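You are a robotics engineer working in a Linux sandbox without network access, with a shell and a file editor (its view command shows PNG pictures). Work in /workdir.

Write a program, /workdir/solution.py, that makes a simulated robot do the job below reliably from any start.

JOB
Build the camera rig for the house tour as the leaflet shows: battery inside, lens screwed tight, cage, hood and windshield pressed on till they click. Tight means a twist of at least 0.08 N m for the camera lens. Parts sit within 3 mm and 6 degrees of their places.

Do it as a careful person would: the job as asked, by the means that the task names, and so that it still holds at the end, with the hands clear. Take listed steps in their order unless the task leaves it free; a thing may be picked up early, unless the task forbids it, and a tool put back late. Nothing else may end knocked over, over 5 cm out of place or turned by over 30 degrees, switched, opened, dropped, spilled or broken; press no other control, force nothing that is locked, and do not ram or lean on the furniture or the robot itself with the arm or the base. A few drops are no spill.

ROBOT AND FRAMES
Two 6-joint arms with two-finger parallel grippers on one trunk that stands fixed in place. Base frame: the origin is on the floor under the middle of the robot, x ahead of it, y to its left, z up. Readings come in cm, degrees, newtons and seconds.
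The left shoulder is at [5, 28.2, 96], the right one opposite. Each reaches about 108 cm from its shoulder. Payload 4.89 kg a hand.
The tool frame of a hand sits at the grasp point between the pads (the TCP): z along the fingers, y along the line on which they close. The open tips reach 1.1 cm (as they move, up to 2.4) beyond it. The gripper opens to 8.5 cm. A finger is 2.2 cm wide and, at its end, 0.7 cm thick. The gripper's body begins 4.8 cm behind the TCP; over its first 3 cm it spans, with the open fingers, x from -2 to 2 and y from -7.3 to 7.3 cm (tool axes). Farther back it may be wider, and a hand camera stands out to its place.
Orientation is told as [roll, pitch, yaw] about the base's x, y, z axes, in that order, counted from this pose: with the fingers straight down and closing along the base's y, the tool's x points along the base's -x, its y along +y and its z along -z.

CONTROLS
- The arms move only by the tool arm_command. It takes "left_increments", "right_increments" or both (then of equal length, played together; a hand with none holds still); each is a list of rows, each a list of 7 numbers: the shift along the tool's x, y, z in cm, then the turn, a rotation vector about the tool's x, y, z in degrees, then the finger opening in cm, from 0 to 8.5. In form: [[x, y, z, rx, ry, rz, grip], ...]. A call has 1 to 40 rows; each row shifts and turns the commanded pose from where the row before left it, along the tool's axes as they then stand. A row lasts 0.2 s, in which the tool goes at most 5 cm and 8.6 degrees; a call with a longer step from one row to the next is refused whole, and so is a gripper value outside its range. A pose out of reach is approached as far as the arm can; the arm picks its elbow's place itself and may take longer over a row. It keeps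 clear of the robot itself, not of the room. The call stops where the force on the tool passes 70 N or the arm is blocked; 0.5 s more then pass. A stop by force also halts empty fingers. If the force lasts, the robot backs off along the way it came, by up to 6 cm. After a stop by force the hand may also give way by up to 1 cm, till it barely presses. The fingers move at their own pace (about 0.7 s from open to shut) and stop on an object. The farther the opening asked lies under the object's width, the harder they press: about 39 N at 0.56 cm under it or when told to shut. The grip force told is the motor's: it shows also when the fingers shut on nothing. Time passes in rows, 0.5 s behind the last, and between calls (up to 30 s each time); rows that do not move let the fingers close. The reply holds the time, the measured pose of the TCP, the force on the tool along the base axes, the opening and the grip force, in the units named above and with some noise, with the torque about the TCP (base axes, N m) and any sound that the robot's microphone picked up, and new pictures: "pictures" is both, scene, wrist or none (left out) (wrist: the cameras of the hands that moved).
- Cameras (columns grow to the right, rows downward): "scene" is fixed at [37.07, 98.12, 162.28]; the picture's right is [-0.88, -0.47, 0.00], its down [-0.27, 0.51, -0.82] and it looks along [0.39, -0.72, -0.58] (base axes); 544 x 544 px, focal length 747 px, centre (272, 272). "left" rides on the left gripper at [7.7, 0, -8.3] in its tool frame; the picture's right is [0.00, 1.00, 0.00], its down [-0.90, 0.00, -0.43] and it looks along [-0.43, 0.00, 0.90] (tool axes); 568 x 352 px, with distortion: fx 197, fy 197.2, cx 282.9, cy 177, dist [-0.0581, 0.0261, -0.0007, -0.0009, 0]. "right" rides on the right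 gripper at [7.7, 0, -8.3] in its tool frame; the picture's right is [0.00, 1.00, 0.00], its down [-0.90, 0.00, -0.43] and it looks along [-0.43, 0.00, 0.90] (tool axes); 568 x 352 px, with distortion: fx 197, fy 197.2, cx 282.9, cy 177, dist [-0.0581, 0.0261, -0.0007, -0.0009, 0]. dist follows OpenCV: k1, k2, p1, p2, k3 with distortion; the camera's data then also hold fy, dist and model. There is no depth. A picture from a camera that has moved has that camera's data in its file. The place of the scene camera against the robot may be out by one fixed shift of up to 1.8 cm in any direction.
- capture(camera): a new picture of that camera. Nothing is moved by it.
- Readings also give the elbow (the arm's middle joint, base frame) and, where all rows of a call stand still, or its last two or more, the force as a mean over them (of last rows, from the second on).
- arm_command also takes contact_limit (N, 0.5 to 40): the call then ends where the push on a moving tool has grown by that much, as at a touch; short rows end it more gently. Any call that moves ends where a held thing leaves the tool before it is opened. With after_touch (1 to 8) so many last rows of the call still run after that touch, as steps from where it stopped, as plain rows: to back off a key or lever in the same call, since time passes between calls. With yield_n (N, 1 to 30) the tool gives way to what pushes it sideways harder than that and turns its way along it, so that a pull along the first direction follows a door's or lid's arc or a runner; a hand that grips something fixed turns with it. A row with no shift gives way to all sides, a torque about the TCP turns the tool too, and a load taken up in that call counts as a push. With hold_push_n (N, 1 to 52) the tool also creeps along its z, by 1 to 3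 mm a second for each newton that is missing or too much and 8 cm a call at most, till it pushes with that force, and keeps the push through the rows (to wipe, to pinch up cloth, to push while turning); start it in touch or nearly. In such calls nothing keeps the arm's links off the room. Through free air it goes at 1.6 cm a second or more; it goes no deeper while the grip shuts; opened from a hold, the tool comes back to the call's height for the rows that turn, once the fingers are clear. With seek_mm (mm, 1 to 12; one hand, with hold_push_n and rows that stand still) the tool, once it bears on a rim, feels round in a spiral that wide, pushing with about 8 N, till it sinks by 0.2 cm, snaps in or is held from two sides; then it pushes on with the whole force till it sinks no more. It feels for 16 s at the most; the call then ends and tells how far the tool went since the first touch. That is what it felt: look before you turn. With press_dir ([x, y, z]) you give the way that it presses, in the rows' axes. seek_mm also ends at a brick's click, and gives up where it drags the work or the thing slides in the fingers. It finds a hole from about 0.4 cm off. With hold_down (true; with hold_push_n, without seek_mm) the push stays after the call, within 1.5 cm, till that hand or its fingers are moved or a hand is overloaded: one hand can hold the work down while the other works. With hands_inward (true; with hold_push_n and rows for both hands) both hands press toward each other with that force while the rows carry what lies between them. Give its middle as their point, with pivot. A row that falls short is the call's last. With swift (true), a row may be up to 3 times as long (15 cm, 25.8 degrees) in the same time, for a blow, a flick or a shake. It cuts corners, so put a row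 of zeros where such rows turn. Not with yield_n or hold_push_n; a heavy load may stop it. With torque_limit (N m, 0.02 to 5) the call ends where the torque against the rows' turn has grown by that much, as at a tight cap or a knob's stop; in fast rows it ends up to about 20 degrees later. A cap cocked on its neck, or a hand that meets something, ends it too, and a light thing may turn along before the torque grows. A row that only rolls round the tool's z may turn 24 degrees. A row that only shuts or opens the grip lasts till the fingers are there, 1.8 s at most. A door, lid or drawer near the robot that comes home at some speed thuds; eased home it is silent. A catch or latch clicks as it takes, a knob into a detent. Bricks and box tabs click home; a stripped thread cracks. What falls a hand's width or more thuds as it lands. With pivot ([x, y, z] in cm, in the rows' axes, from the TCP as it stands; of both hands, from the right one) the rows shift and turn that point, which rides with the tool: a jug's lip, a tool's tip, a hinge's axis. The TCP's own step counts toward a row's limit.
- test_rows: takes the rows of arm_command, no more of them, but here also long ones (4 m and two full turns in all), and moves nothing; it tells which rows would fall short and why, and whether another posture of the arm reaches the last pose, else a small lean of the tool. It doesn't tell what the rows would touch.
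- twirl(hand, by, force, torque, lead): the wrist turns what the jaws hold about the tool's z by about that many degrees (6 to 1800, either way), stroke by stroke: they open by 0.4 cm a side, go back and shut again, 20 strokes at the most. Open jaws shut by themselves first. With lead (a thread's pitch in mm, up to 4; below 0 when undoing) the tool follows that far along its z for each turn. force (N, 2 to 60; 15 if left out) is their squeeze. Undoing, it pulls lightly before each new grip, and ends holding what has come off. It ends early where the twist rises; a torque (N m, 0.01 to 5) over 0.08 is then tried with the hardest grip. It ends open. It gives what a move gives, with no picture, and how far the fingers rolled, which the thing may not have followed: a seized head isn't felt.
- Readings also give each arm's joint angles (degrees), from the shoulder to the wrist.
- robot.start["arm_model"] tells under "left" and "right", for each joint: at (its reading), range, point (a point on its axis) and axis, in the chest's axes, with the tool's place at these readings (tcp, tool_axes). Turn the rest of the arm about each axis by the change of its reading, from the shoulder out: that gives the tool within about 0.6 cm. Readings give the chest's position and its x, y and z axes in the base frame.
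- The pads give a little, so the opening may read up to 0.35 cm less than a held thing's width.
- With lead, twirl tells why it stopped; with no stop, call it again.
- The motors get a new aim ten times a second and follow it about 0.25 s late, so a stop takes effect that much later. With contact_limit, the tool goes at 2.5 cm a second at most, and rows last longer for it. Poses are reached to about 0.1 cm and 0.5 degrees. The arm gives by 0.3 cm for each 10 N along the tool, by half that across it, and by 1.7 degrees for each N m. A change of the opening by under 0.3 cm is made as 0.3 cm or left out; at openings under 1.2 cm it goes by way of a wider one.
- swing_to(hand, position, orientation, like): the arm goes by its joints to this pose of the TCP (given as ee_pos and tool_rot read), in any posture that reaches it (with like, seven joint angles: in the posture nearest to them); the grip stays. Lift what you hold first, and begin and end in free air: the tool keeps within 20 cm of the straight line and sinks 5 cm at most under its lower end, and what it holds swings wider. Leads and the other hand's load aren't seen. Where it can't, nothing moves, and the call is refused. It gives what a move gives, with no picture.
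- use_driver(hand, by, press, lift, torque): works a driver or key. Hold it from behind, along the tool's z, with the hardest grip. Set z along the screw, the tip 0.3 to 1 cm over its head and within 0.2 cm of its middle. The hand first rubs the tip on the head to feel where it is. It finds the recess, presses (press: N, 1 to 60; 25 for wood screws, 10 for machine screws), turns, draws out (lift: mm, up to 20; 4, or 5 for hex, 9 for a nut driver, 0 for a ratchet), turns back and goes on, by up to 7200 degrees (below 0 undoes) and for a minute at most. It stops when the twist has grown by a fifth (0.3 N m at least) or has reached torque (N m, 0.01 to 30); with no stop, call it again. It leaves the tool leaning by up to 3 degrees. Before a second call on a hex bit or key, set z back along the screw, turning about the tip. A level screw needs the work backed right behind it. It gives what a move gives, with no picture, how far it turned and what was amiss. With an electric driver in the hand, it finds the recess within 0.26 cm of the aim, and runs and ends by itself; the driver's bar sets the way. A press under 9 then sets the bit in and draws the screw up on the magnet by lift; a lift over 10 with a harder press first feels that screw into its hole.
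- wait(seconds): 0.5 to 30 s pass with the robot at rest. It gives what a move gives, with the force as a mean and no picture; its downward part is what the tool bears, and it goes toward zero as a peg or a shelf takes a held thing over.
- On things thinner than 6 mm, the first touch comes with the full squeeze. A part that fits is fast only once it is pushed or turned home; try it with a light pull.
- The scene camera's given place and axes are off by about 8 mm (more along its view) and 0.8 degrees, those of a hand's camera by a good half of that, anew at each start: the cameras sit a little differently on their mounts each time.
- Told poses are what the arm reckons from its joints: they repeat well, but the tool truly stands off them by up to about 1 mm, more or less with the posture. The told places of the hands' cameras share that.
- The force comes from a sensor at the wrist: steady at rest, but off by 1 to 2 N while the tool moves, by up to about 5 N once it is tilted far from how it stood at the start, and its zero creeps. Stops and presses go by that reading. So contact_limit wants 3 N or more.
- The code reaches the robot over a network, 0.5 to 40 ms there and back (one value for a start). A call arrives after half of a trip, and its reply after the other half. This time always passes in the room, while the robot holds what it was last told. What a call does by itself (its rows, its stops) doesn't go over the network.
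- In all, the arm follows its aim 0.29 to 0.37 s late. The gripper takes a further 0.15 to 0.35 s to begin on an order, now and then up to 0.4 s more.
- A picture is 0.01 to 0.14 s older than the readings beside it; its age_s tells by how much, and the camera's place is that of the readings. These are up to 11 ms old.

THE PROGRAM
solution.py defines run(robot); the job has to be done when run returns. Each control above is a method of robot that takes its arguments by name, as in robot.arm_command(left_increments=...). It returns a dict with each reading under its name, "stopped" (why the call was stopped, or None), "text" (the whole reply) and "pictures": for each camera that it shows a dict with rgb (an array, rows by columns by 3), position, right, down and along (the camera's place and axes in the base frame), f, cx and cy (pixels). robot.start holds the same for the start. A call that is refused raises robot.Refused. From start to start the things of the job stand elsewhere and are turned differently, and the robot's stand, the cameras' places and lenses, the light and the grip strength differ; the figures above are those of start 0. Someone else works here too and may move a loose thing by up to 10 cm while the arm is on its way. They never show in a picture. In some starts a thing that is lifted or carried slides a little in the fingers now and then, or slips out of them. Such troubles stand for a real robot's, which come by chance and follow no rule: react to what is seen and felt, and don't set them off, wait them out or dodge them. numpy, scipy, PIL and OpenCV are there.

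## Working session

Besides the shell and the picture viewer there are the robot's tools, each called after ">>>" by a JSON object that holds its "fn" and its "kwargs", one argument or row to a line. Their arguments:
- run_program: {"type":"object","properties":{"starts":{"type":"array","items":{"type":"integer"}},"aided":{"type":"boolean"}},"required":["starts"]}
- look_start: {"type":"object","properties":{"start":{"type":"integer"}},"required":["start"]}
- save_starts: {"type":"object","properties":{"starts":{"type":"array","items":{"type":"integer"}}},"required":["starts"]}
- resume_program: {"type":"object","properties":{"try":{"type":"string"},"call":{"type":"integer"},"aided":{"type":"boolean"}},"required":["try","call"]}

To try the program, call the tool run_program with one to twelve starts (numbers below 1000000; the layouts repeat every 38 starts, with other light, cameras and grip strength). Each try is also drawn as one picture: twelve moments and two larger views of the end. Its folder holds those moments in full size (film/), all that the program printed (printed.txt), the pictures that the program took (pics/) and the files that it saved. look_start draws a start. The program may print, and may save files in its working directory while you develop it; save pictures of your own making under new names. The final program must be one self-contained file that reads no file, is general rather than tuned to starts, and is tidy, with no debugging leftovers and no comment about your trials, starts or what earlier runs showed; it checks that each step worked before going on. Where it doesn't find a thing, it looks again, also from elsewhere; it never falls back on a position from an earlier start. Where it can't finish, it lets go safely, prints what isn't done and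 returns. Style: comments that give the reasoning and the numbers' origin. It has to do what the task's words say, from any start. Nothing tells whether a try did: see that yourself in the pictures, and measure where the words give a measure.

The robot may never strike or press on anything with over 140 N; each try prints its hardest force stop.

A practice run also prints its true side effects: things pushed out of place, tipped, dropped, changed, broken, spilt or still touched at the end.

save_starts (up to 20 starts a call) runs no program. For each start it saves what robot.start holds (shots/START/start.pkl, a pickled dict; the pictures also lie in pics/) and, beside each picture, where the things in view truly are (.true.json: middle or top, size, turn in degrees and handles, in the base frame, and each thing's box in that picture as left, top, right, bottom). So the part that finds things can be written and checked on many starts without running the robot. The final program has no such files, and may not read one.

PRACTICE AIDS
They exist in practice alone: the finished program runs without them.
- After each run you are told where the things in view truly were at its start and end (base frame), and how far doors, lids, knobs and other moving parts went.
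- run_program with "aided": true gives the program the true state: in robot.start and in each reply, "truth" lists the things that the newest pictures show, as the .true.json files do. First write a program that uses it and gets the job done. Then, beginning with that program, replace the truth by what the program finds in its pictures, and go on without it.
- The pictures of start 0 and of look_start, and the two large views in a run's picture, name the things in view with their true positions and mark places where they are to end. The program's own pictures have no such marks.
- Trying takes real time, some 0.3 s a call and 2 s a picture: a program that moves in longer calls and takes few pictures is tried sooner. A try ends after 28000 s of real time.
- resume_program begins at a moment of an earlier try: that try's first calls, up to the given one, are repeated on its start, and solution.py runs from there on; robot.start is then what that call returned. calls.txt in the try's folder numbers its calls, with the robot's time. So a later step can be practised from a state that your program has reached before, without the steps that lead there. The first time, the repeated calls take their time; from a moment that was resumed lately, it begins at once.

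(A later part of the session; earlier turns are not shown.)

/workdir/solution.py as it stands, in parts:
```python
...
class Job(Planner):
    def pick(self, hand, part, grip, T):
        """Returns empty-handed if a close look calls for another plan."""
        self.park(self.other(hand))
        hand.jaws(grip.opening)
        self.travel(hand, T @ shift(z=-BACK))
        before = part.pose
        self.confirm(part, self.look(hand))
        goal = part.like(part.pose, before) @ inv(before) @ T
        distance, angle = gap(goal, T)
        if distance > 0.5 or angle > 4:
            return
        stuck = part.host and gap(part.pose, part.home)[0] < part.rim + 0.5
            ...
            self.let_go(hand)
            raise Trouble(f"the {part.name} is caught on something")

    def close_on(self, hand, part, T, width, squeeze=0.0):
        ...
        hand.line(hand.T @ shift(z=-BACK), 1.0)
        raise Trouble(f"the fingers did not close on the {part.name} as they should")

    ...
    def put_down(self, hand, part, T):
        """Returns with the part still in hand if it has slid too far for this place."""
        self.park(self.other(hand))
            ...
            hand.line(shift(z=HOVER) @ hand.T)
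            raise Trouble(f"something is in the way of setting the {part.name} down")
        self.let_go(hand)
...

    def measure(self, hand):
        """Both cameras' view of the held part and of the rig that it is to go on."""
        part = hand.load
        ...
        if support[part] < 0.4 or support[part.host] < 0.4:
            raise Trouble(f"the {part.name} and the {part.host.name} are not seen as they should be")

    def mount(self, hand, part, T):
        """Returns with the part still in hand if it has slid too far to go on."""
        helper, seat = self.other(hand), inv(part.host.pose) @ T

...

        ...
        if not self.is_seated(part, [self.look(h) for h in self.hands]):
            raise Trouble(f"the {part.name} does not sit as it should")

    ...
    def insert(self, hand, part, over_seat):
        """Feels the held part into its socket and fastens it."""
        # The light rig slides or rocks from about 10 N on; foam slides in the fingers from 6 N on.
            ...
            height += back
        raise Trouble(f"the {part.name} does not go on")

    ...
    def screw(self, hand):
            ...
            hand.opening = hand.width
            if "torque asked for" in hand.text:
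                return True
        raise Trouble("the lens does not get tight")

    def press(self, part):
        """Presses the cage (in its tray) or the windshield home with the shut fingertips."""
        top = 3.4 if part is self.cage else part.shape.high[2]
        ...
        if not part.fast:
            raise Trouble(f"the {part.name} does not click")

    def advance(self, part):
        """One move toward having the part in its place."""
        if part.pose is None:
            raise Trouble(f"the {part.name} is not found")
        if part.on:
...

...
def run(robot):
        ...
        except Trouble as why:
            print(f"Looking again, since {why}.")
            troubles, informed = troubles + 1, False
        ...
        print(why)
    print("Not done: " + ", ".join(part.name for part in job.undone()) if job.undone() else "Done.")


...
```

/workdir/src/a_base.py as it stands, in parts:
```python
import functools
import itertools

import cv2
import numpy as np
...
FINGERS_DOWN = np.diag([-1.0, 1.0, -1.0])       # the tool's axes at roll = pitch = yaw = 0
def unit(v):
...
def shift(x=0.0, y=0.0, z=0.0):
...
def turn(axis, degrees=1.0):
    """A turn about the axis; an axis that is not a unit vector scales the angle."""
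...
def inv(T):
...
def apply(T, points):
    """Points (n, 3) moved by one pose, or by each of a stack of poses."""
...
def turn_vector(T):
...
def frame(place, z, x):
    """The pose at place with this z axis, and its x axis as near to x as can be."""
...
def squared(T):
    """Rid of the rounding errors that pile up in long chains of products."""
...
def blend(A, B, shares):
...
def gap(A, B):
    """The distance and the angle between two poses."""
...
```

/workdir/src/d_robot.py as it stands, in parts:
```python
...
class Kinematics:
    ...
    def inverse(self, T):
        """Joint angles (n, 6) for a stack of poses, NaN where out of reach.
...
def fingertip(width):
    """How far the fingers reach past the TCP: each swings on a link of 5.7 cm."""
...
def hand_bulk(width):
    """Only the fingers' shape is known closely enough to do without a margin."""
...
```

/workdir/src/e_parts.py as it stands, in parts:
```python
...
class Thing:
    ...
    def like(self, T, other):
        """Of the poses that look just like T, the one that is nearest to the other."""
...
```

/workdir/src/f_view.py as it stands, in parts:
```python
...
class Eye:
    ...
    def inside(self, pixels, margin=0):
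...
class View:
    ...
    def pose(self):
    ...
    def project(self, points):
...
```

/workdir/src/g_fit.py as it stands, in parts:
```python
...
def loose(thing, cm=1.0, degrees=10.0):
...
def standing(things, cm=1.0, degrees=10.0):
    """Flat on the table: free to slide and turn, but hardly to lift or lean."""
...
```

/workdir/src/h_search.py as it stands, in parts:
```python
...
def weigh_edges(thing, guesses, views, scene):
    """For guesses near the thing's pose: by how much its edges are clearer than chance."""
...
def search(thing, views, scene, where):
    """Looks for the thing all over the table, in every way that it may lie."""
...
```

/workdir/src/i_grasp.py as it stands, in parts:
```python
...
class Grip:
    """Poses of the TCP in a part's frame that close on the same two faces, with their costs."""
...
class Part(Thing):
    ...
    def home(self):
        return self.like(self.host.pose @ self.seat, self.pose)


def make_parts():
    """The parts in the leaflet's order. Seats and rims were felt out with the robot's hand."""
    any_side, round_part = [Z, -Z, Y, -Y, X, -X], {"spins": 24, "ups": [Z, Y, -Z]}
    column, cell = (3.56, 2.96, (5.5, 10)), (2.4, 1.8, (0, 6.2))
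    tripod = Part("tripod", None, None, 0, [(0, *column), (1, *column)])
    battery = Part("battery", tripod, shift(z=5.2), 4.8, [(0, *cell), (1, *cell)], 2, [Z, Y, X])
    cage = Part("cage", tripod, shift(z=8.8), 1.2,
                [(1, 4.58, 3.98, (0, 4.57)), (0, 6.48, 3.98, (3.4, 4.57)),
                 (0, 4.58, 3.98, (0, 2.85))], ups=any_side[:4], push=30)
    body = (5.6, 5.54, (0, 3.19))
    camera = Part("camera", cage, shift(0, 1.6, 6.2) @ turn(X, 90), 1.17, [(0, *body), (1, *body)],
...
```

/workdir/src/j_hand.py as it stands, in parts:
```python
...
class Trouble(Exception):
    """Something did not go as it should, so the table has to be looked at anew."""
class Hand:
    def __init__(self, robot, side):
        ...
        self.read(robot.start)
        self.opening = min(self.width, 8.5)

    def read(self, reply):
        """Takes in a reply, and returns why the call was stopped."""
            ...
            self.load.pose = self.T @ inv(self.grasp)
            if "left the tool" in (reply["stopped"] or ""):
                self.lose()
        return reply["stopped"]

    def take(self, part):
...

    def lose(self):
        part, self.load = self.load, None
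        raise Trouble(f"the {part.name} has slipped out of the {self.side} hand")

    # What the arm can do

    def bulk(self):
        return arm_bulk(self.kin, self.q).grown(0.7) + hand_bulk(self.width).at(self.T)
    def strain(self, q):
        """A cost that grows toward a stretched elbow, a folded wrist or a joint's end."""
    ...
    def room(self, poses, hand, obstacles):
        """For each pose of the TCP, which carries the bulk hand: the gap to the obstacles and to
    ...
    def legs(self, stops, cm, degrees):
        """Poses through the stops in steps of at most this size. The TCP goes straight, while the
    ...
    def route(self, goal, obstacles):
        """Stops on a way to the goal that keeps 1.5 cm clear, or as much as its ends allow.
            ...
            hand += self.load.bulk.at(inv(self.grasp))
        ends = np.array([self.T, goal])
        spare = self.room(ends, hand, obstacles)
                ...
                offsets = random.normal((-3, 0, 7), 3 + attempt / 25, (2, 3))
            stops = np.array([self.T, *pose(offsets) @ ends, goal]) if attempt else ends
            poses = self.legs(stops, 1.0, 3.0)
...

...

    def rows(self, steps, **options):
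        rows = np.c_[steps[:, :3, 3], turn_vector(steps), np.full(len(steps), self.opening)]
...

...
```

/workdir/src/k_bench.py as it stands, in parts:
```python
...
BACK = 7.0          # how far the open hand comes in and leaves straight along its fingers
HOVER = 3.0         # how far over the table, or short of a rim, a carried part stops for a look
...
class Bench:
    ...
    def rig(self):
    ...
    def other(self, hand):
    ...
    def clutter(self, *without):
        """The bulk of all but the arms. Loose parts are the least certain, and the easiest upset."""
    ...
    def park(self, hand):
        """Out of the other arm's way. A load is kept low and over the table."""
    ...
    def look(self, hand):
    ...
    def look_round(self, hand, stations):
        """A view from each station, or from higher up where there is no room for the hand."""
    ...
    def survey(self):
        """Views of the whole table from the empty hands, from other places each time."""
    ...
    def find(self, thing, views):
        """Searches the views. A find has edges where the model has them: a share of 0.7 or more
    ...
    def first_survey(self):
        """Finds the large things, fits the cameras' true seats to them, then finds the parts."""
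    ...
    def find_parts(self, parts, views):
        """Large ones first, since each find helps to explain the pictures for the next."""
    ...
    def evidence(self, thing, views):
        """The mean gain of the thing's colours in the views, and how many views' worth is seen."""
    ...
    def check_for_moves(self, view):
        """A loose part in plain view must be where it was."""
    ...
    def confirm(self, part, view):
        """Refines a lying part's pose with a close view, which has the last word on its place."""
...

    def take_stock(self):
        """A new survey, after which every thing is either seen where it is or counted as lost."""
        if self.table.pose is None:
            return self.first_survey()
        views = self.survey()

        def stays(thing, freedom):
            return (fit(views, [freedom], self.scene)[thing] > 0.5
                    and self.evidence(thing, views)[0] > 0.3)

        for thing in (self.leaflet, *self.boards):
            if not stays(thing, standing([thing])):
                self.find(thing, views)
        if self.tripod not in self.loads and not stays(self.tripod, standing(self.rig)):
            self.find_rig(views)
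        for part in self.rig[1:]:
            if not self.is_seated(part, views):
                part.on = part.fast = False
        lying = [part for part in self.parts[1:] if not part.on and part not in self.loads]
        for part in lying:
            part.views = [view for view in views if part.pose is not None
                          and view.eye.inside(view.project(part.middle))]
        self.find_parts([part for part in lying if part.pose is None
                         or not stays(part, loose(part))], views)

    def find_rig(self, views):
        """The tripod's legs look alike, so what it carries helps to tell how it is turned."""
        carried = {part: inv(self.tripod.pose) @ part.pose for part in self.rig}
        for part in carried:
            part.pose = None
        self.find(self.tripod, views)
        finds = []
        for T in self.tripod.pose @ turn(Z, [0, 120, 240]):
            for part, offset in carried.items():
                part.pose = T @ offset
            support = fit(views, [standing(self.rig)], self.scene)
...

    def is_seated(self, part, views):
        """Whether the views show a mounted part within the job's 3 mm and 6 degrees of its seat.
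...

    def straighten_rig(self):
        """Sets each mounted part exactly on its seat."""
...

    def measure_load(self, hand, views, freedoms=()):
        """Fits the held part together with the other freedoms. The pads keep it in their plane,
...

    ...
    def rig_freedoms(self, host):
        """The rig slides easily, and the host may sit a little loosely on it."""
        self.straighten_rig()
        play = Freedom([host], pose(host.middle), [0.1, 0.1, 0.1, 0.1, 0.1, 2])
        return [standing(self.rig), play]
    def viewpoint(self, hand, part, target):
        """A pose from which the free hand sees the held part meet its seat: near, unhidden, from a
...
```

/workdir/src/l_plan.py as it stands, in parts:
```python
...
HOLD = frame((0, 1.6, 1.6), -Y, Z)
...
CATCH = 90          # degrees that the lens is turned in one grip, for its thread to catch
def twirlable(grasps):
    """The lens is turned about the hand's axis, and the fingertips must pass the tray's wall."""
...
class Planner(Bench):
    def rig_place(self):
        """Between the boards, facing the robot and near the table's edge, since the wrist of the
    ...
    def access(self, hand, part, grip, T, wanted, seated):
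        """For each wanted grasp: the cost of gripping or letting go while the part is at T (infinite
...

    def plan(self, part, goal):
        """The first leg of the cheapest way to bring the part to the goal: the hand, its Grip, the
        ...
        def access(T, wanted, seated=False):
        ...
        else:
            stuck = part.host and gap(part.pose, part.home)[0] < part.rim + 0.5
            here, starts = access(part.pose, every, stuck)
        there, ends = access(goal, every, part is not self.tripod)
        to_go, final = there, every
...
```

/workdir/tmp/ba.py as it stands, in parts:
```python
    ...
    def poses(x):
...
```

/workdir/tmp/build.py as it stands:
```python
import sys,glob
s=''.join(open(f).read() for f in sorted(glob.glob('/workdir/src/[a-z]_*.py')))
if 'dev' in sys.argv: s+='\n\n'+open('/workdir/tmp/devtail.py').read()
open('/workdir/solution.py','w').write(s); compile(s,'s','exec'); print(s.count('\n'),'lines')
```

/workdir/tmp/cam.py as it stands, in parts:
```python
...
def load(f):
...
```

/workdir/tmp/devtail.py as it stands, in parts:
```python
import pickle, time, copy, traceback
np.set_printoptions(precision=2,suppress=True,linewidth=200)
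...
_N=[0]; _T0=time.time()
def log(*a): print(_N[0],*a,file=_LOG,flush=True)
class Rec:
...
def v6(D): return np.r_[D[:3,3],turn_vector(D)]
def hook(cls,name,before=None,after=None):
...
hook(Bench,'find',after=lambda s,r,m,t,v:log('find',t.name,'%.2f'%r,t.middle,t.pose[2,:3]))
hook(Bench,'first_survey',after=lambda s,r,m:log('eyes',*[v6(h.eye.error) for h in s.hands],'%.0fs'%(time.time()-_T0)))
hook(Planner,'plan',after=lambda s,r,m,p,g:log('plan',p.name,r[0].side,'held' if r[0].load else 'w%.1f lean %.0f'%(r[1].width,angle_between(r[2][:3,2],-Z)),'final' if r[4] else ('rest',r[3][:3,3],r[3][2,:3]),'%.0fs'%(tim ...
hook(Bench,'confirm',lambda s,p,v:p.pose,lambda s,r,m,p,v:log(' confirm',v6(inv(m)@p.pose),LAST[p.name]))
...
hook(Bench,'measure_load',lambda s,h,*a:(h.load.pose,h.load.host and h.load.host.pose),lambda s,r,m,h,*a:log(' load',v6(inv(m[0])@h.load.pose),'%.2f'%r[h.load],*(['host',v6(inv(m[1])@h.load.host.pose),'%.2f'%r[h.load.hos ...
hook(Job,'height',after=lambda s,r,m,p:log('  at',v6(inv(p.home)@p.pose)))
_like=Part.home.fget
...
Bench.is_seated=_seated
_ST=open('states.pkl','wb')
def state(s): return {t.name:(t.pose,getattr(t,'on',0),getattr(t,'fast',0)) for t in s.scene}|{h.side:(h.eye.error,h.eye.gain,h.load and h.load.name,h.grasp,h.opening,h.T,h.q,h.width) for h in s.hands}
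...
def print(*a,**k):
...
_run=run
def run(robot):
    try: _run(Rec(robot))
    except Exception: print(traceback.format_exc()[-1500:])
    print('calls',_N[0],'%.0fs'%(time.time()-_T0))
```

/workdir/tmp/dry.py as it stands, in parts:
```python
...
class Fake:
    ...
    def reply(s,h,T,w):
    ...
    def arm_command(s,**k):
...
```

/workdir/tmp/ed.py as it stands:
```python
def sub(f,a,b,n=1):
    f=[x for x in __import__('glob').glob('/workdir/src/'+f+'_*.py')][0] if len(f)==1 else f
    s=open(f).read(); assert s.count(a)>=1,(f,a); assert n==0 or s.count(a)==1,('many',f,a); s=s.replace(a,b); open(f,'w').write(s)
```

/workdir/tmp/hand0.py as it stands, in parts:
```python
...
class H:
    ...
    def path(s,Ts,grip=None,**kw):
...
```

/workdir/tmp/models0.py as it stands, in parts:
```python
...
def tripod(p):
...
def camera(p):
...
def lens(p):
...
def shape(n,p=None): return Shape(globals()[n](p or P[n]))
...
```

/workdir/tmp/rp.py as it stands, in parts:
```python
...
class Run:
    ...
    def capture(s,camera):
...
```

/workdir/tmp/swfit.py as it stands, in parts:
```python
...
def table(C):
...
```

View /workdir/tmp/a.png

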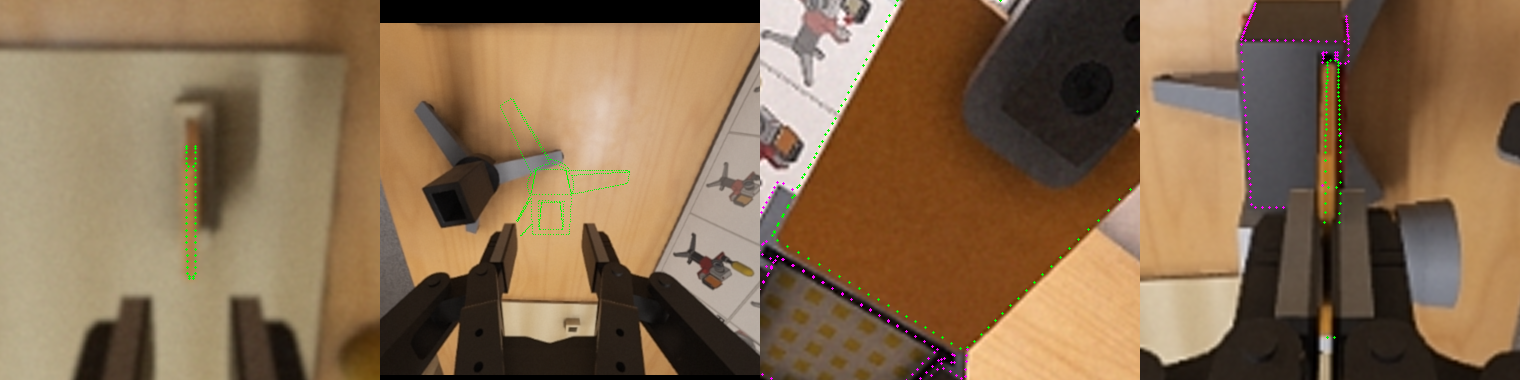

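```bash
cd /workdir && python - <<'E'
import sys; sys.path.insert(0,'tmp')
from ed import sub
sub('a','import itertools\n','import itertools\nimport re\n')
sub('j','''        self.opening = min(self.width, 8.5)

''','''        self.aim, self.opening = self.T, self.width     # what the arm and the jaws were last told

''')
sub('j','''            if "left the tool" in (reply["stopped"] or ""):
                self.lose()
''','')
sub('j','''    def lose(self):
        part, self.load = self.load, None
        raise Trouble(f"the {part.name} has slipped out of the {self.side} hand")
''','''    def lose(self):
        """Rises from where the part may now lie, and counts its place as unknown."""
        part, self.load = self.load, None
        part.pose = None
        self.line(shift(z=5) @ self.aim, 1.0, contact_limit=8)
        raise Trouble(f"the {part.name} has slipped out of the {self.side} hand")
''')
s=open('src/j_hand.py').read()
i=s.index('    def rows(')
s=s[:i]+'''    def rows(self, aims, **options):
        """One call that leads the arm's aim through these poses; returns why it stopped, or None.

        Rows count from the last aim, which the arm misses by up to 0.5 mm and 0.25 degrees about
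        each axis. Counting them from the measured pose would add that error a second time."""
        chain = np.concatenate([[self.aim], aims])
        steps = inv(chain[:-1]) @ chain[1:]
        rows = np.c_[steps[:, :3, 3], turn_vector(steps), np.full(len(steps), self.opening)]
        increments = {self.side + "_increments": rows.tolist()}
        stopped = self.read(self.robot.arm_command(**increments, **options))
        touch = re.search(r"row (\\d+).*row's line", stopped or "")
        self.aim = chain[int(touch[1])] if touch else chain[-1]
        if touch or "hold_push_n" in options:
            way = unit((self.aim - chain[int(touch[1]) - 1])[:3, 3]) if touch else self.aim[:3, 2]
            self.aim = pose(way * (way @ (self.T - self.aim)[:3, 3])) @ self.aim
        distance, angle = gap(self.aim, self.T)
        if (stopped and not touch) or distance > 1.5 or angle > 4:
            self.aim = self.T
        if self.load and "left the tool" in (stopped or ""):
            self.lose()
        return stopped

    def follow(self, poses, **options):
        """Moves through the poses, a row for each; returns why it stopped, or None."""
        for first in range(0, len(poses), 40):
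            distance, angle = gap(self.aim, poses[first])
            if distance > 4.9 or angle > 8.4:
                return "the arm has fallen behind"
            stopped = self.rows(poses[first:first + 40], **options)
            if stopped:
                return stopped
        return None

    def line(self, goal, step=2.0, **options):
        distance, angle = gap(self.aim, goal)
        count = int(max(distance / step, angle / 6)) + 1
        return self.follow(blend(self.aim, squared(goal), np.arange(1, count + 1) / count), **options)

    def settle(self, goal):
        """Goes straight to a near goal, and makes up for an aim that is not where it was thought."""
        for _ in range(3):
            if self.line(goal):
                raise Trouble(f"the {self.side} arm was stopped")
            distance, angle = gap(self.T, goal)
            if distance < 0.15 and angle < 0.9:
                break
            self.aim = self.T

    def travel(self, goal, obstacles):
        if self.follow(self.legs(self.route(goal, obstacles), 3.5, 7.0)):
            raise Trouble(f"the {self.side} arm was stopped on its way")
        distance, angle = gap(self.T, goal)
        if distance > 0.15 or angle > 0.9:
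            self.settle(goal)

    def jaws(self, opening):
        if opening != self.opening:
            self.opening = opening
            self.rows(self.aim[None])

    def twirl(self, **options):
        self.read(self.robot.twirl(hand=self.side, **options))
        self.aim, self.opening = self.T, self.width

    def picture(self):
        return self.robot.capture(camera=self.side)["pictures"][self.side]
'''
s=s.replace("ends = np.array([self.T, goal])","ends = np.array([self.aim, goal])").replace("np.array([self.T, *pose(offsets)","np.array([self.aim, *pose(offsets)")
open('src/j_hand.py','w').write(s)

s=open('src/k_bench.py').read()
i=s.index('    def take_stock('); j=s.index('    def find_rig')
s=s[:i]+'''    def take_stock(self):
        """A new survey, after which every thing is either seen where it is or counted as lost."""
        if self.table.pose is None:
            return self.first_survey()
        views = self.survey()

        def stays(thing, freedom):
            return (fit(views, [freedom], self.scene)[thing] > 0.5
                    and self.evidence(thing, views)[0] > 0.3)

        for thing in (self.leaflet, *self.boards):
            if not stays(thing, standing([thing])):
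                self.find(thing, views)
        if self.tripod not in self.loads and not stays(self.tripod, standing(self.rig)):
            self.find_rig(views)
        if self.tripod.on:
            self.inspect()
        lying = [part for part in self.parts[1:] if not part.on and part not in self.loads]
        for part in lying:
            part.views = [view for view in views + part.views[-1:] * part.lodged
                          if part.pose is not None and view.eye.inside(view.project(part.middle))]
        self.find_parts([part for part in lying if part.pose is None
                         or not (part.lodged or stays(part, loose(part)))], views)

    def inspect(self):
        """Looks at the rig from four sides and checks each seat, that of a missing part too."""
        centre = apply(self.tripod.pose, 14 * Z)
        views = [view for hand in self.hands if not hand.load for view in self.look_round(hand, [
            (centre + offset * hand.mirror, centre, Y) for offset in ((-15, 13, 11), (3, 19, 13))])]
        self.follow_rig(views)
        for part in self.parts[1:]:
            if part not in self.loads and (part.on or part.pose is None or part.lodged):
                self.check_seat(part, views)

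'''+s[j:]
i=s.index('    def is_seated('); j=s.index('    def measure_load')
s=s[:i]+'''    def follow_rig(self, views):
        """The light rig slides at a touch. Fits it as a whole, each clicked or free part on its seat."""
        for part in self.rig[1:]:
            if part.fast:
                part.pose = part.home
        fit(views, [standing(self.rig)], self.scene, (6, 5, 4, 3, 2, 1.5))

    def check_seat(self, part, views):
        """Looks for the part on its seat and along its way there. It is on if it sits within the
        job's 3 mm and 6 degrees, or is yet to be pressed home. A hidden part stays as it was."""
        if part.host.pose is None or not part.host.on:
            part.on = part.fast = False
            return
        before, part.pose = part.pose, part.host.pose @ part.seat
        part.pose = part.pose if before is None else part.like(part.pose, before)
        if self.evidence(part, views)[1] < 0.15:
            part.pose = before
            return
        tried = part.pose @ pose(np.outer(np.arange(0, part.rim + 0.5, 0.1), part.way))
        scores = weigh_edges(part, tried, views, self.scene)
        part.pose = tried[scores.argmax() if scores.max() > 1.2 * scores[0] else 0]
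        rest = [other for other in self.rig if other is not part]
        support = fit(views, [standing(rest), loose(part, 0.3, 3)], self.scene)[part]
        seen = support > 0.4 and self.evidence(part, views)[0] > 0
        allowed = part.rim if part.push and part.host is not self.lens and not part.fast else 0
        nearest = part.home @ pose(np.clip(part.height, 0, allowed) * part.way)
        distance, angle = gap(*np.array([part.pose, nearest]) @ pose(part.shape.middle))
        part.on = seen and distance < 0.3 and angle < 6
        part.fast = part.on and (part.fast or not (part.push or part is self.lens))
        part.pose, part.views = nearest if part.on else part.pose if seen else None, views

'''+s[j:]
s=s.replace('''        self.straighten_rig()
''','')
open('src/k_bench.py','w').write(s)

sub('i','''        return self.like(self.host.pose @ self.seat, self.pose)
''','''        return self.like(self.host.pose @ self.seat, self.pose)

    @property
    def height(self):
        """How far it is from its seat, along the way on."""
        return (inv(self.home) @ self.pose)[:3, 3] @ self.way

    @property
    def lodged(self):
        """Whether it sticks on or in its host, and so has to come off the way it goes on."""
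        return bool(self.pose is not None and self.host and self.host.on
                    and gap(self.pose, self.home)[0] < self.rim + 0.5)
''')
sub('i','push=30','push=24'); sub('i','push=20','push=13'); sub('i','push=10','push=9')
sub('l','''            stuck = part.host and gap(part.pose, part.home)[0] < part.rim + 0.5
            here, starts = access(part.pose, every, stuck)
''','''            here, starts = access(part.pose, every, part.lodged)
''')
E
cat > src/m_job.py <<'E'


# ----------------------------------------------------------------------------------------------
# The job
# ----------------------------------------------------------------------------------------------

# The sockets have 0.6 mm of play to each side, about as much as sight and arm err. If a part
# lands on the rim, these offsets are tried in turn.
NUDGES = [(0, 0)] * 2 + [(radius * np.cos(a), radius * np.sin(a))
                         for radius, start in ((0.09, 0), (0.16, 30), (0.22, 0))
                         for a in np.radians(start + np.array([0, 180, 60, 240, 120, 300]))]


class Job(Planner):
    @property
    def snaps(self):
        return sum(hand.snaps for hand in self.hands)

    # Picking up and putting down

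    def pick(self, hand, part, grip, T):
        """Returns empty-handed if a close look calls for another plan."""
        self.park(self.other(hand))
        hand.jaws(grip.opening)
        self.travel(hand, T @ shift(z=-BACK))
        before = part.pose
        self.confirm(part, self.look(hand))
        goal = part.like(part.pose, before) @ inv(before) @ T
        distance, angle = gap(goal, T)
        if distance > 0.5 or angle > 4:
            return
        lift = (part.rim + 1) * (part.pose[:3, :3] @ part.way) if part.lodged else HOVER * Z
        self.close_on(hand, part, goal, grip.width, part.squeeze)
        hand.take(part)
        if hand.line(pose(lift) @ hand.aim, 0.7, contact_limit=15):
            self.let_go(hand)
            raise Trouble(f"the {part.name} is caught on something")

    def close_on(self, hand, part, T, width, squeeze=0.0):
        opening = hand.opening
        hand.settle(T @ shift(z=1.5 - BACK))
        hand.line(T @ shift(z=-0.6), 0.5, contact_limit=6)
        hand.line(T, 0.2, contact_limit=6)
        if gap(hand.T, T)[0] < 0.3:
            hand.jaws(squeeze)
            # The pads give by up to 0.35 cm; the filter is thinner than that.
            if squeeze or max(width - 0.45, 0.12) < hand.width < width + 0.25:
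                return
        self.withdraw(hand, opening)
        raise Trouble(f"the fingers did not close on the {part.name} as they should")

    def withdraw(self, hand, opening):
        hand.jaws(min(opening, 8.5))
        hand.line(hand.aim @ shift(z=-BACK), 1.0, contact_limit=8)

    def let_go(self, hand):
        part, hand.load = hand.load, None
        self.withdraw(hand, hand.width + (2.2 if part.squeeze else 1.4))       # foam springs back

    def put_down(self, hand, part, T):
        """Returns with the part still in hand if it has slid too far for this place."""
        self.park(self.other(hand))
        self.travel(hand, shift(z=HOVER) @ T @ hand.grasp)
        view = self.look(hand)
        self.check_for_moves(view)
        self.measure_load(hand, [view])
        if not self.has_room(hand, shift(z=0.1) @ T @ hand.grasp):
            return
        hand.settle(shift(z=0.7) @ T @ hand.grasp)
        hand.line(shift(z=-0.4) @ T @ hand.grasp, 0.12, contact_limit=3.5)
        if part.pose[2, 3] > T[2, 3] + 0.4:
            hand.line(shift(z=HOVER) @ hand.aim)
            raise Trouble(f"something is in the way of setting the {part.name} down")
        self.let_go(hand)
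        part.pose = T
        part.views = [self.look(hand)]

    def has_room(self, hand, T):
        return hand.room(T[None], hand_bulk(hand.width), self.clutter(hand.load))[0] > 0

    # Mounting

    def measure(self, hand):
        """Both cameras' view of the held part and of the rig that it is to go on."""
        part = hand.load
        views = [self.look(h) for h in self.hands]
        self.follow_rig(views)
        support = self.measure_load(hand, views, self.rig_freedoms(part.host))
        if support[part] < 0.4 or support[part.host] < 0.4:
            raise Trouble(f"the {part.name} and the {part.host.name} are not seen as they should be")

    def mount(self, hand, part, T):
        """Returns with the part still in hand if it has slid too far to go on."""
        helper, seat = self.other(hand), inv(part.host.pose) @ T

        def over_seat(height, nudge=(0, 0)):
            aside = frame((0, 0, 0), part.way, X)[:3, :2] @ nudge
            return part.host.pose @ seat @ pose(height * part.way + aside) @ hand.grasp

        self.park(helper)
        self.travel(hand, over_seat(part.rim + HOVER))
        try:
            if part in (self.lens, self.hood):
                helper.jaws(7.0)
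                self.travel(helper, self.camera.pose @ HOLD @ shift(z=-BACK))
                self.measure(hand)
                self.close_on(helper, self.camera, self.camera.pose @ HOLD, 5.6)
            else:
                helper.jaws(8.5)
                self.travel(helper, self.viewpoint(helper, part, T))
                self.measure(hand)
            self.insert(hand, part, over_seat)
        finally:
            try:
                if hand.load and (part.on or self.back_out(hand, part.rim + HOVER)):
                    self.let_go(hand)
            finally:
                if helper.opening == 0:
                    self.withdraw(helper, 7.0)
        if not hand.load:
            views = [self.look(h) for h in self.hands]
            self.follow_rig(views)
            self.check_seat(part, views)
            if not part.on:
                raise Trouble(f"the {part.name} does not sit as it should")

    def back_out(self, hand, height):
        """Draws the held part back to this height over its seat; tells if it sticks."""
        part = hand.load
        way = part.home[:3, :3] @ part.way
        return hand.line(pose(max(height - part.height, 0) * way) @ hand.aim, 0.3, contact_limit=12)

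    def insert(self, hand, part, over_seat):
        """Feels the held part into its socket and fastens it."""
        # The rig rocks under about 10 N on an end of the cage; foam slides in the fingers at 6 N.
        feel = 4 if part.squeeze else 10 if part in (self.battery, self.cage, self.camera) else 7
        # Squeezed foam only goes over the microphone's tip, and slides on when it is let go.
        deep_enough = part.rim - 0.12 if part.squeeze else 0.5
        height = part.rim + 0.4
        for nudge in NUDGES:
            if part is self.lens and not twirlable(hand.grasp):
                return
            if not self.has_room(hand, over_seat(max(deep_enough - 0.25, 0.25))):
                return
            hand.settle(over_seat(height))
            self.measure(hand)
            hand.settle(over_seat(height, nudge))
            snaps = self.snaps
            hand.line(over_seat(deep_enough - (0.4 if part.squeeze else 1), nudge), 0.13, contact_limit=feel)
            if part.height < deep_enough:
                if part is self.lens:
                    self.screw(hand)
                elif part.squeeze:
                    part.on = True
                else:
                    part.fast = not part.push or self.snaps > snaps or self.push(hand, part)
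                    part.on = part.fast or part is self.cage        # the hood would fall off
                if part.on:
                    return
            # A part that is well in only eases off, to be centred anew.
            height = part.height + 0.3 if part.height < part.rim - 0.6 else part.rim + 0.4
            self.back_out(hand, height)
        raise Trouble(f"the {part.name} does not go on")

    def push(self, hand, part, slack=0.8):
        """Pushes ever harder till the part clicks; slowly, so as to overshoot by 3 N at most."""
        snaps, way = self.snaps, part.home[:3, :3] @ part.way
        goal = pose(-(slack + part.push / 10) * way) @ hand.aim
        for force in part.push * np.array([1, 1.3, 1.65]):
            hand.line(goal, 0.06, contact_limit=force)
            if self.snaps > snaps:
                return True
        return False

    def screw(self, hand):
        """Turns the lens till it is tight, once a light pull has shown that its thread has caught."""
        start = hand.aim
        hand.rows(start @ turn(Z, np.linspace(0, CATCH, 10)[1:]), hold_push_n=5)
        if not hand.line(hand.aim @ shift(z=-0.7), 0.08, contact_limit=4):
            return hand.settle(start @ shift(z=-0.7))
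        self.lens.on = True
        hand.rows(np.array([hand.aim] * 4), hold_push_n=4)
        for _ in range(6):      # the thread is three turns of 1 mm; 0.08 N m are asked for
            hand.twirl(by=360, force=20, torque=0.15, lead=1)
            self.lens.fast = "torque asked for" in hand.text
            if self.lens.fast:
                return
        raise Trouble("the lens does not get tight")

    def press(self, part):
        """Presses the cage (in its tray) or the windshield home with the shut fingertips."""
        top = 3.4 if part is self.cage else part.shape.high[2]
        leans = turn(np.array([X, X, X, Y, Y]), [0, 15, -15, 15, -15])
        tips = leans[:, None] @ turn(Z, [0, 90, 180, 270]) @ pose(fingertip(0) * Z, FINGERS_DOWN)
        over = (part.pose @ shift(z=top + 3) @ tips).reshape(-1, 4, 4)
        costs = [np.where(hand.room(over, hand_bulk(0), self.clutter()) > 1.5, over[:, 2, 2], np.inf)
                 + hand.strain(hand.kin.inverse(over)) + gap(hand.T, over)[1] / 2000
                 + gap(hand.T, over)[0] / 100 for hand in self.hands]
        side, best = np.unravel_index(np.argmin(costs), np.shape(costs))
        hand, before = self.hands[side], part.pose
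        self.park(self.other(hand))
        self.travel(hand, over[best])
        self.follow_rig([self.look(hand)])
        hand.jaws(0)
        over = part.pose @ inv(before) @ over[best]
        hand.settle(shift(z=-2.4) @ over)
        part.fast = self.push(hand, part, 1.0 + part.height)
        hand.line(over, 0.5)
        if not part.fast:
            raise Trouble(f"the {part.name} does not click")

    # The whole

    def advance(self, part):
        """One move toward having the part in its place."""
        if part.pose is None:
            raise Trouble(f"the {part.name} is not found")
        if part.on:
            if part is self.lens:
                raise Trouble("the lens is on but not tight")
            return self.press(part)
        goal = self.rig_place() if part is self.tripod else part.host.pose @ part.seat
        if part is self.tripod and part not in self.loads and np.allclose(goal, part.pose):
            part.on = part.fast = True
            return
        hand, grip, T, end, final = self.plan(part, goal)
        if hand.load is not part:
            self.pick(hand, part, grip, T)
        elif final and part.host:
            self.mount(hand, part, end)
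        else:
            self.put_down(hand, part, end)
            part.on = part.fast = final and not hand.load

    def undone(self):
        return [part for part in self.parts if not part.fast]

    def clear(self, hand):
        """Lays down whatever the hand still holds, and takes the hand away."""
        if hand.load:
            self.put_down(hand, hand.load, self.rest_for(hand))
        self.park(hand)


def run(robot):
    job, troubles, informed = Job(robot), 0, False
    for _ in range(100):        # a part takes two moves, and two more for each change of grasp
        try:
            if not informed:
                job.take_stock()
                informed = True
            if job.undone():
                job.advance(job.undone()[0])
            if not job.undone():
                job.inspect()
                if not job.undone():
                    break
                raise Trouble(f"the {job.undone()[0].name} does not sit as it should")
        except (Trouble, robot.Refused) as why:
            troubles, informed = troubles + 1, False
            if troubles > 4:
                print(f"Giving up, since {why}.")
                break
            print(f"Looking again, since {why}.")
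    for hand in job.hands:
        try:
            job.clear(hand)
        except (Trouble, robot.Refused) as why:
            print(f"The {hand.side} hand stays where it is, since {why}.")
    print("Not done: " + ", ".join(part.name for part in job.undone()) if job.undone() else "Done.")
E
python - <<'E'
import sys; sys.path.insert(0,'/workdir/tmp')
from ed import sub
sub('l','''    def plan(self, part, goal):''','''    def rest_for(self, hand):
        """Where the held part is best set down just as it is held."""
        grip, rests = Grip(hand.width, hand.grasp[None], np.zeros(1)), self.rests(hand.load)
        found = [self.access(hand, hand.load, grip, T, True, False) for T in rests]
        cost, places = min(found, key=lambda result: result[0][0], default=([np.inf], None))
        if np.isinf(cost[0]):
            raise Trouble(f"there is no place to set the {hand.load.name} down")
        return places[0]

    def plan(self, part, goal):''')
f='/workdir/tmp/devtail.py'
s=open(f).read()
i=s.index("hook(Job,'height'"); j=s.index("_ST=open")
s=s[:i]+'''def _line(s,goal,step=2.0,f=Hand.line,**k):
    r=f(s,goal,step,**k); p=s.load
    if p and p.host and p.host.on and step<0.15 and gap(p.pose,p.home)[0]<6: log('  at',v6(inv(p.home)@p.pose))
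    return r
Hand.line=_line
def _seated(s,part,views,f=Bench.check_seat):
    global fit
    g=fit; got=[]
    def spy(*a,**k):
        r=g(*a,**k); got.append(v6(inv(part.home)@part.pose)); got.append('%.2f g%.1f'%(r[part],s.evidence(part,views)[0])); return r
    fit=spy
    try: r=f(s,part,views)
    finally: fit=g
    log(' SEATED' if part.on else ' UNSEATED',part.name,*got); return r
Bench.check_seat=_seated
'''+s[j:]
s=s.replace('''    try: _run(Rec(robot))
''','''    import cProfile; pr=cProfile.Profile(time.process_time) if PROFILE else None
    try:
        if pr: pr.runcall(_run,Rec(robot)); pr.dump_stats('prof.out')
        else: _run(Rec(robot))
''').replace("import pickle, time,","PROFILE=0\nimport pickle, time,").replace("'%.0fs'%(time.time()-_T0))\n","'%.0fs'%(time.time()-_T0))\n")
s=s.replace("print('calls',_N[0],'%.0fs'%(time.time()-_T0))","print('calls',_N[0],'%.0fs cpu %.0fs'%(time.time()-_T0,time.process_time()))")
s=s.replace("PROFILE=0","PROFILE=1")
open(f,'w').write(s)
E
python tmp/build.py dev && cat tmp/dry.py | head -50
```

```text
2290 lines
from dev import *
import dev, traceback
class Fake:
    class Refused(Exception): pass
    def __init__(s,i): s.start=start(i); s.hands={}; s.calls=0; s.rows=0
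    def reply(s,h,T,w):
        r={'stopped':None,'text':''}; q=h.kin.inverse(T)[0]; assert not np.isnan(q).any()
        r[h.side+'_ee_pos']=T[:3,3]; r[h.side+'_tool_rot']=Rotation.from_matrix(T[:3,:3]@FINGERS_DOWN).as_euler('xyz',degrees=True)
        r[h.side+'_joint angles']=np.insert(q,2,0); r[h.side+'_width']=w; r[h.side+'_contact_force']=[0,0,0]; return r
    def arm_command(s,**k):
        side='left' if 'left_increments' in k else 'right'; h=s.hands[side]; T=h.T; s.calls+=1
        for r in k[side+'_increments']:
            r=np.array(r); assert np.linalg.norm(r[:3])<=5 and (np.linalg.norm(r[3:6])<=8.6 or abs(r[5])<=24),r; T=T@small_move(r[:6]); s.rows+=1
        return s.reply(h,T,max(r[6],getattr(h,'stop',0)))
GR={}
class Dry(Job):
    def __init__(s,i,P=None):
        s.robot=Fake(i); Job.__init__(s,s.robot); s.robot.hands={h.side:h for h in s.hands}; s.log=[]
        P=P or pickle.load(open(f'/workdir/tmp/res/{i}.pkl','rb'))[1]
        for t in [s.table,s.leaflet,*s.boards,*s.parts]: t.pose=P[t.name]
        for p in s.parts: p.grips=GR.setdefault(p.name,GR.get(p.name) or p.grips)
    def look(s,h): return None
    def confirm(s,*a): pass
    def check_for_moves(s,*a): pass
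    def measure_load(s,*a): pass
    def measure(s,*a): pass
    def is_seated(s,*a): return True
    def close_on(s,hand,part,T,width,squeeze=0): hand.line(T); hand.stop=width; hand.jaws(squeeze); hand.stop=width
    def let_go(s,hand): hand.stop=0; Job.let_go(s,hand)
    def insert(s,hand,part,over):
        assert s.can_seat(hand,part,over(.25)); hand.line(over(0)); part.fast=not part.squeeze
        o=s.other(hand)
        if part is s.lens:
            R=hand.T@turn(Z,np.arange(0,360,15)); s.log.append('[roll %.1f]'%hand_bulk(4.2).at(R).clearance(s.clutter(part,s.camera)+o.bulk(),5).min())
        s.log.append('%s@%.0f'%(part.name[:3],angle_between(hand.grasp[:3,2],-part.way))+'/%.1f'%hand.room(hand.T[None],hand_bulk(hand.width),s.clutter(part)+o.bulk())[0])
        return True
    def put_down(s,hand,part,T):
        s.travel(hand,shift(z=HOVER)@T@hand.grasp); hand.line(T@hand.grasp); s.let_go(hand); part.pose=T
        s.log.append('DOWN(%s %s %.0f,%.0f up%s yaw%.0f)'%(hand.side[0],part.name[:3],*T[:2,3],T[2,:3].round().astype(int),angle_about(Z,X,T[:3,0])))
dev.fit=lambda v,f,*a,**k:{t:1 for x in f for t in x.things}
if __name__=='__main__':
  for i in map(int,sys.argv[1:]):
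    j=Dry(i); t0=time.time(); n=0
    try:
        while j.undone() and n<40:
            p=j.undone()[0]; n+=1
            if p.on: p.fast=True; j.hands[0].stop=j.hands[1].stop=0
            try: j.advance(p)
            except Trouble as e:
                if 'click' not in str(e): raise
```

```bash
cd /workdir && ls && wc -l src/*.py && ls runs | tail -5 && cat tmp/devtail.py
```

```text
pics
runs
shots
solution.py
src
start0
tmp
   100 src/a_base.py
   182 src/b_shape.py
    92 src/c_bulk.py
   137 src/d_robot.py
   135 src/e_parts.py
   170 src/f_view.py
   156 src/g_fit.py
   183 src/h_search.py
   112 src/i_grasp.py
   176 src/j_hand.py
   360 src/k_bench.py
   145 src/l_plan.py
   270 src/m_job.py
  2218 total
029_start20
030_start10
030_start20
030_start6
030_start8
PROFILE=1
import pickle, time, copy, traceback
np.set_printoptions(precision=2,suppress=True,linewidth=200)
_LOG=open('log.txt','w') if not globals().get('REPLAY') else sys.stdout
_N=[0]; _T0=time.time()
def log(*a): print(_N[0],*a,file=_LOG,flush=True)
class Rec:
    def __init__(s,robot):
        s.r=robot; s.start=robot.start; s.Refused=robot.Refused; s.f=open('rec.pkl','wb'); pickle.dump(robot.start,s.f)
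    def __getattr__(s,name):
        def call(**k):
            r=getattr(s.r,name)(**k); _N[0]+=1
            c=dict(r); c['pictures']={a:{x:y for x,y in b.items() if x!='rgb'} for a,b in (r.get('pictures') or {}).items()}
            pickle.dump((name,k,c),s.f); s.f.flush()
            ex=[l.split('): the force on the tool changed by as')[0][:150] for l in r['text'].split('\n') if l and not l.startswith(('left_','right_','chest','t:')) and 'joints allow' not in l and 'so far:' not in l] if name!='capture' else []
            if ex:
                h=k.get('hand') or ('left' if 'left_increments' in k else 'right')
                log('   >',name,h[0],{a:b for a,b in k.items() if 'incr' not in a},r[h+'_contact_force'],ex)
            return r
        return call
def v6(D): return np.r_[D[:3,3],turn_vector(D)]
def hook(cls,name,before=None,after=None):
    f=getattr(cls,name)
    def g(s,*a,**k):
        m=before(s,*a) if before else None
        r=f(s,*a,**k)
        if after: after(s,r,m,*a)
        return r
    setattr(cls,name,g)
_fit=fit; LAST={}
def fit(*a,**k):
    r=_fit(*a,**k); LAST.update({t.name:round(float(x),2) for t,x in r.items()}); return r
hook(Bench,'find',after=lambda s,r,m,t,v:log('find',t.name,'%.2f'%r,t.middle,t.pose[2,:3]))
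hook(Bench,'first_survey',after=lambda s,r,m:log('eyes',*[v6(h.eye.error) for h in s.hands],'%.0fs'%(time.time()-_T0)))
hook(Planner,'plan',after=lambda s,r,m,p,g:log('plan',p.name,r[0].side,'held' if r[0].load else 'w%.1f lean %.0f'%(r[1].width,angle_between(r[2][:3,2],-Z)),'final' if r[4] else ('rest',r[3][:3,3],r[3][2,:3]),'%.0fs'%(time.time()-_T0)))
hook(Bench,'confirm',lambda s,p,v:p.pose,lambda s,r,m,p,v:log(' confirm',v6(inv(m)@p.pose),LAST[p.name]))
hook(Job,'close_on',after=lambda s,r,m,h,p,*a:log(' closed',p.name,h.width))
hook(Bench,'measure_load',lambda s,h,*a:(h.load.pose,h.load.host and h.load.host.pose),lambda s,r,m,h,*a:log(' load',v6(inv(m[0])@h.load.pose),'%.2f'%r[h.load],*(['host',v6(inv(m[1])@h.load.host.pose),'%.2f'%r[h.load.host],'rel',v6(inv(h.load.home)@h.load.pose)] if h.load.host in r else [])))
def _line(s,goal,step=2.0,f=Hand.line,**k):
    r=f(s,goal,step,**k); p=s.load
    if p and p.host and p.host.on and step<0.15 and gap(p.pose,p.home)[0]<6: log('  at',v6(inv(p.home)@p.pose))
    return r
Hand.line=_line
def _seated(s,part,views,f=Bench.check_seat):
    global fit
    g=fit; got=[]
    def spy(*a,**k):
        r=g(*a,**k); got.append(v6(inv(part.home)@part.pose)); got.append('%.2f g%.1f'%(r[part],s.evidence(part,views)[0])); return r
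    fit=spy
    try: r=f(s,part,views)
    finally: fit=g
    log(' SEATED' if part.on else ' UNSEATED',part.name,*got); return r
Bench.check_seat=_seated
_ST=open('states.pkl','wb')
def state(s): return {t.name:(t.pose,getattr(t,'on',0),getattr(t,'fast',0)) for t in s.scene}|{h.side:(h.eye.error,h.eye.gain,h.load and h.load.name,h.grasp,h.opening,h.T,h.q,h.width) for h in s.hands}
def dump(s,tag): pickle.dump((_N[0],tag,state(s)),_ST); _ST.flush()
hook(Job,'advance',lambda s,p:dump(s,'advance'))
hook(Bench,'look',after=lambda s,r,m,h:dump(s,h.side))
_print=print
def print(*a,**k):
    _print(*a,**k)
    if not k: log('!!',*a)
_run=run
def run(robot):
    import cProfile; pr=cProfile.Profile(time.process_time) if PROFILE else None
    try:
        if pr: pr.runcall(_run,Rec(robot)); pr.dump_stats('prof.out')
        else: _run(Rec(robot))
    except Exception: print(traceback.format_exc()[-1500:])
    print('calls',_N[0],'%.0fs cpu %.0fs'%(time.time()-_T0,time.process_time()))
```

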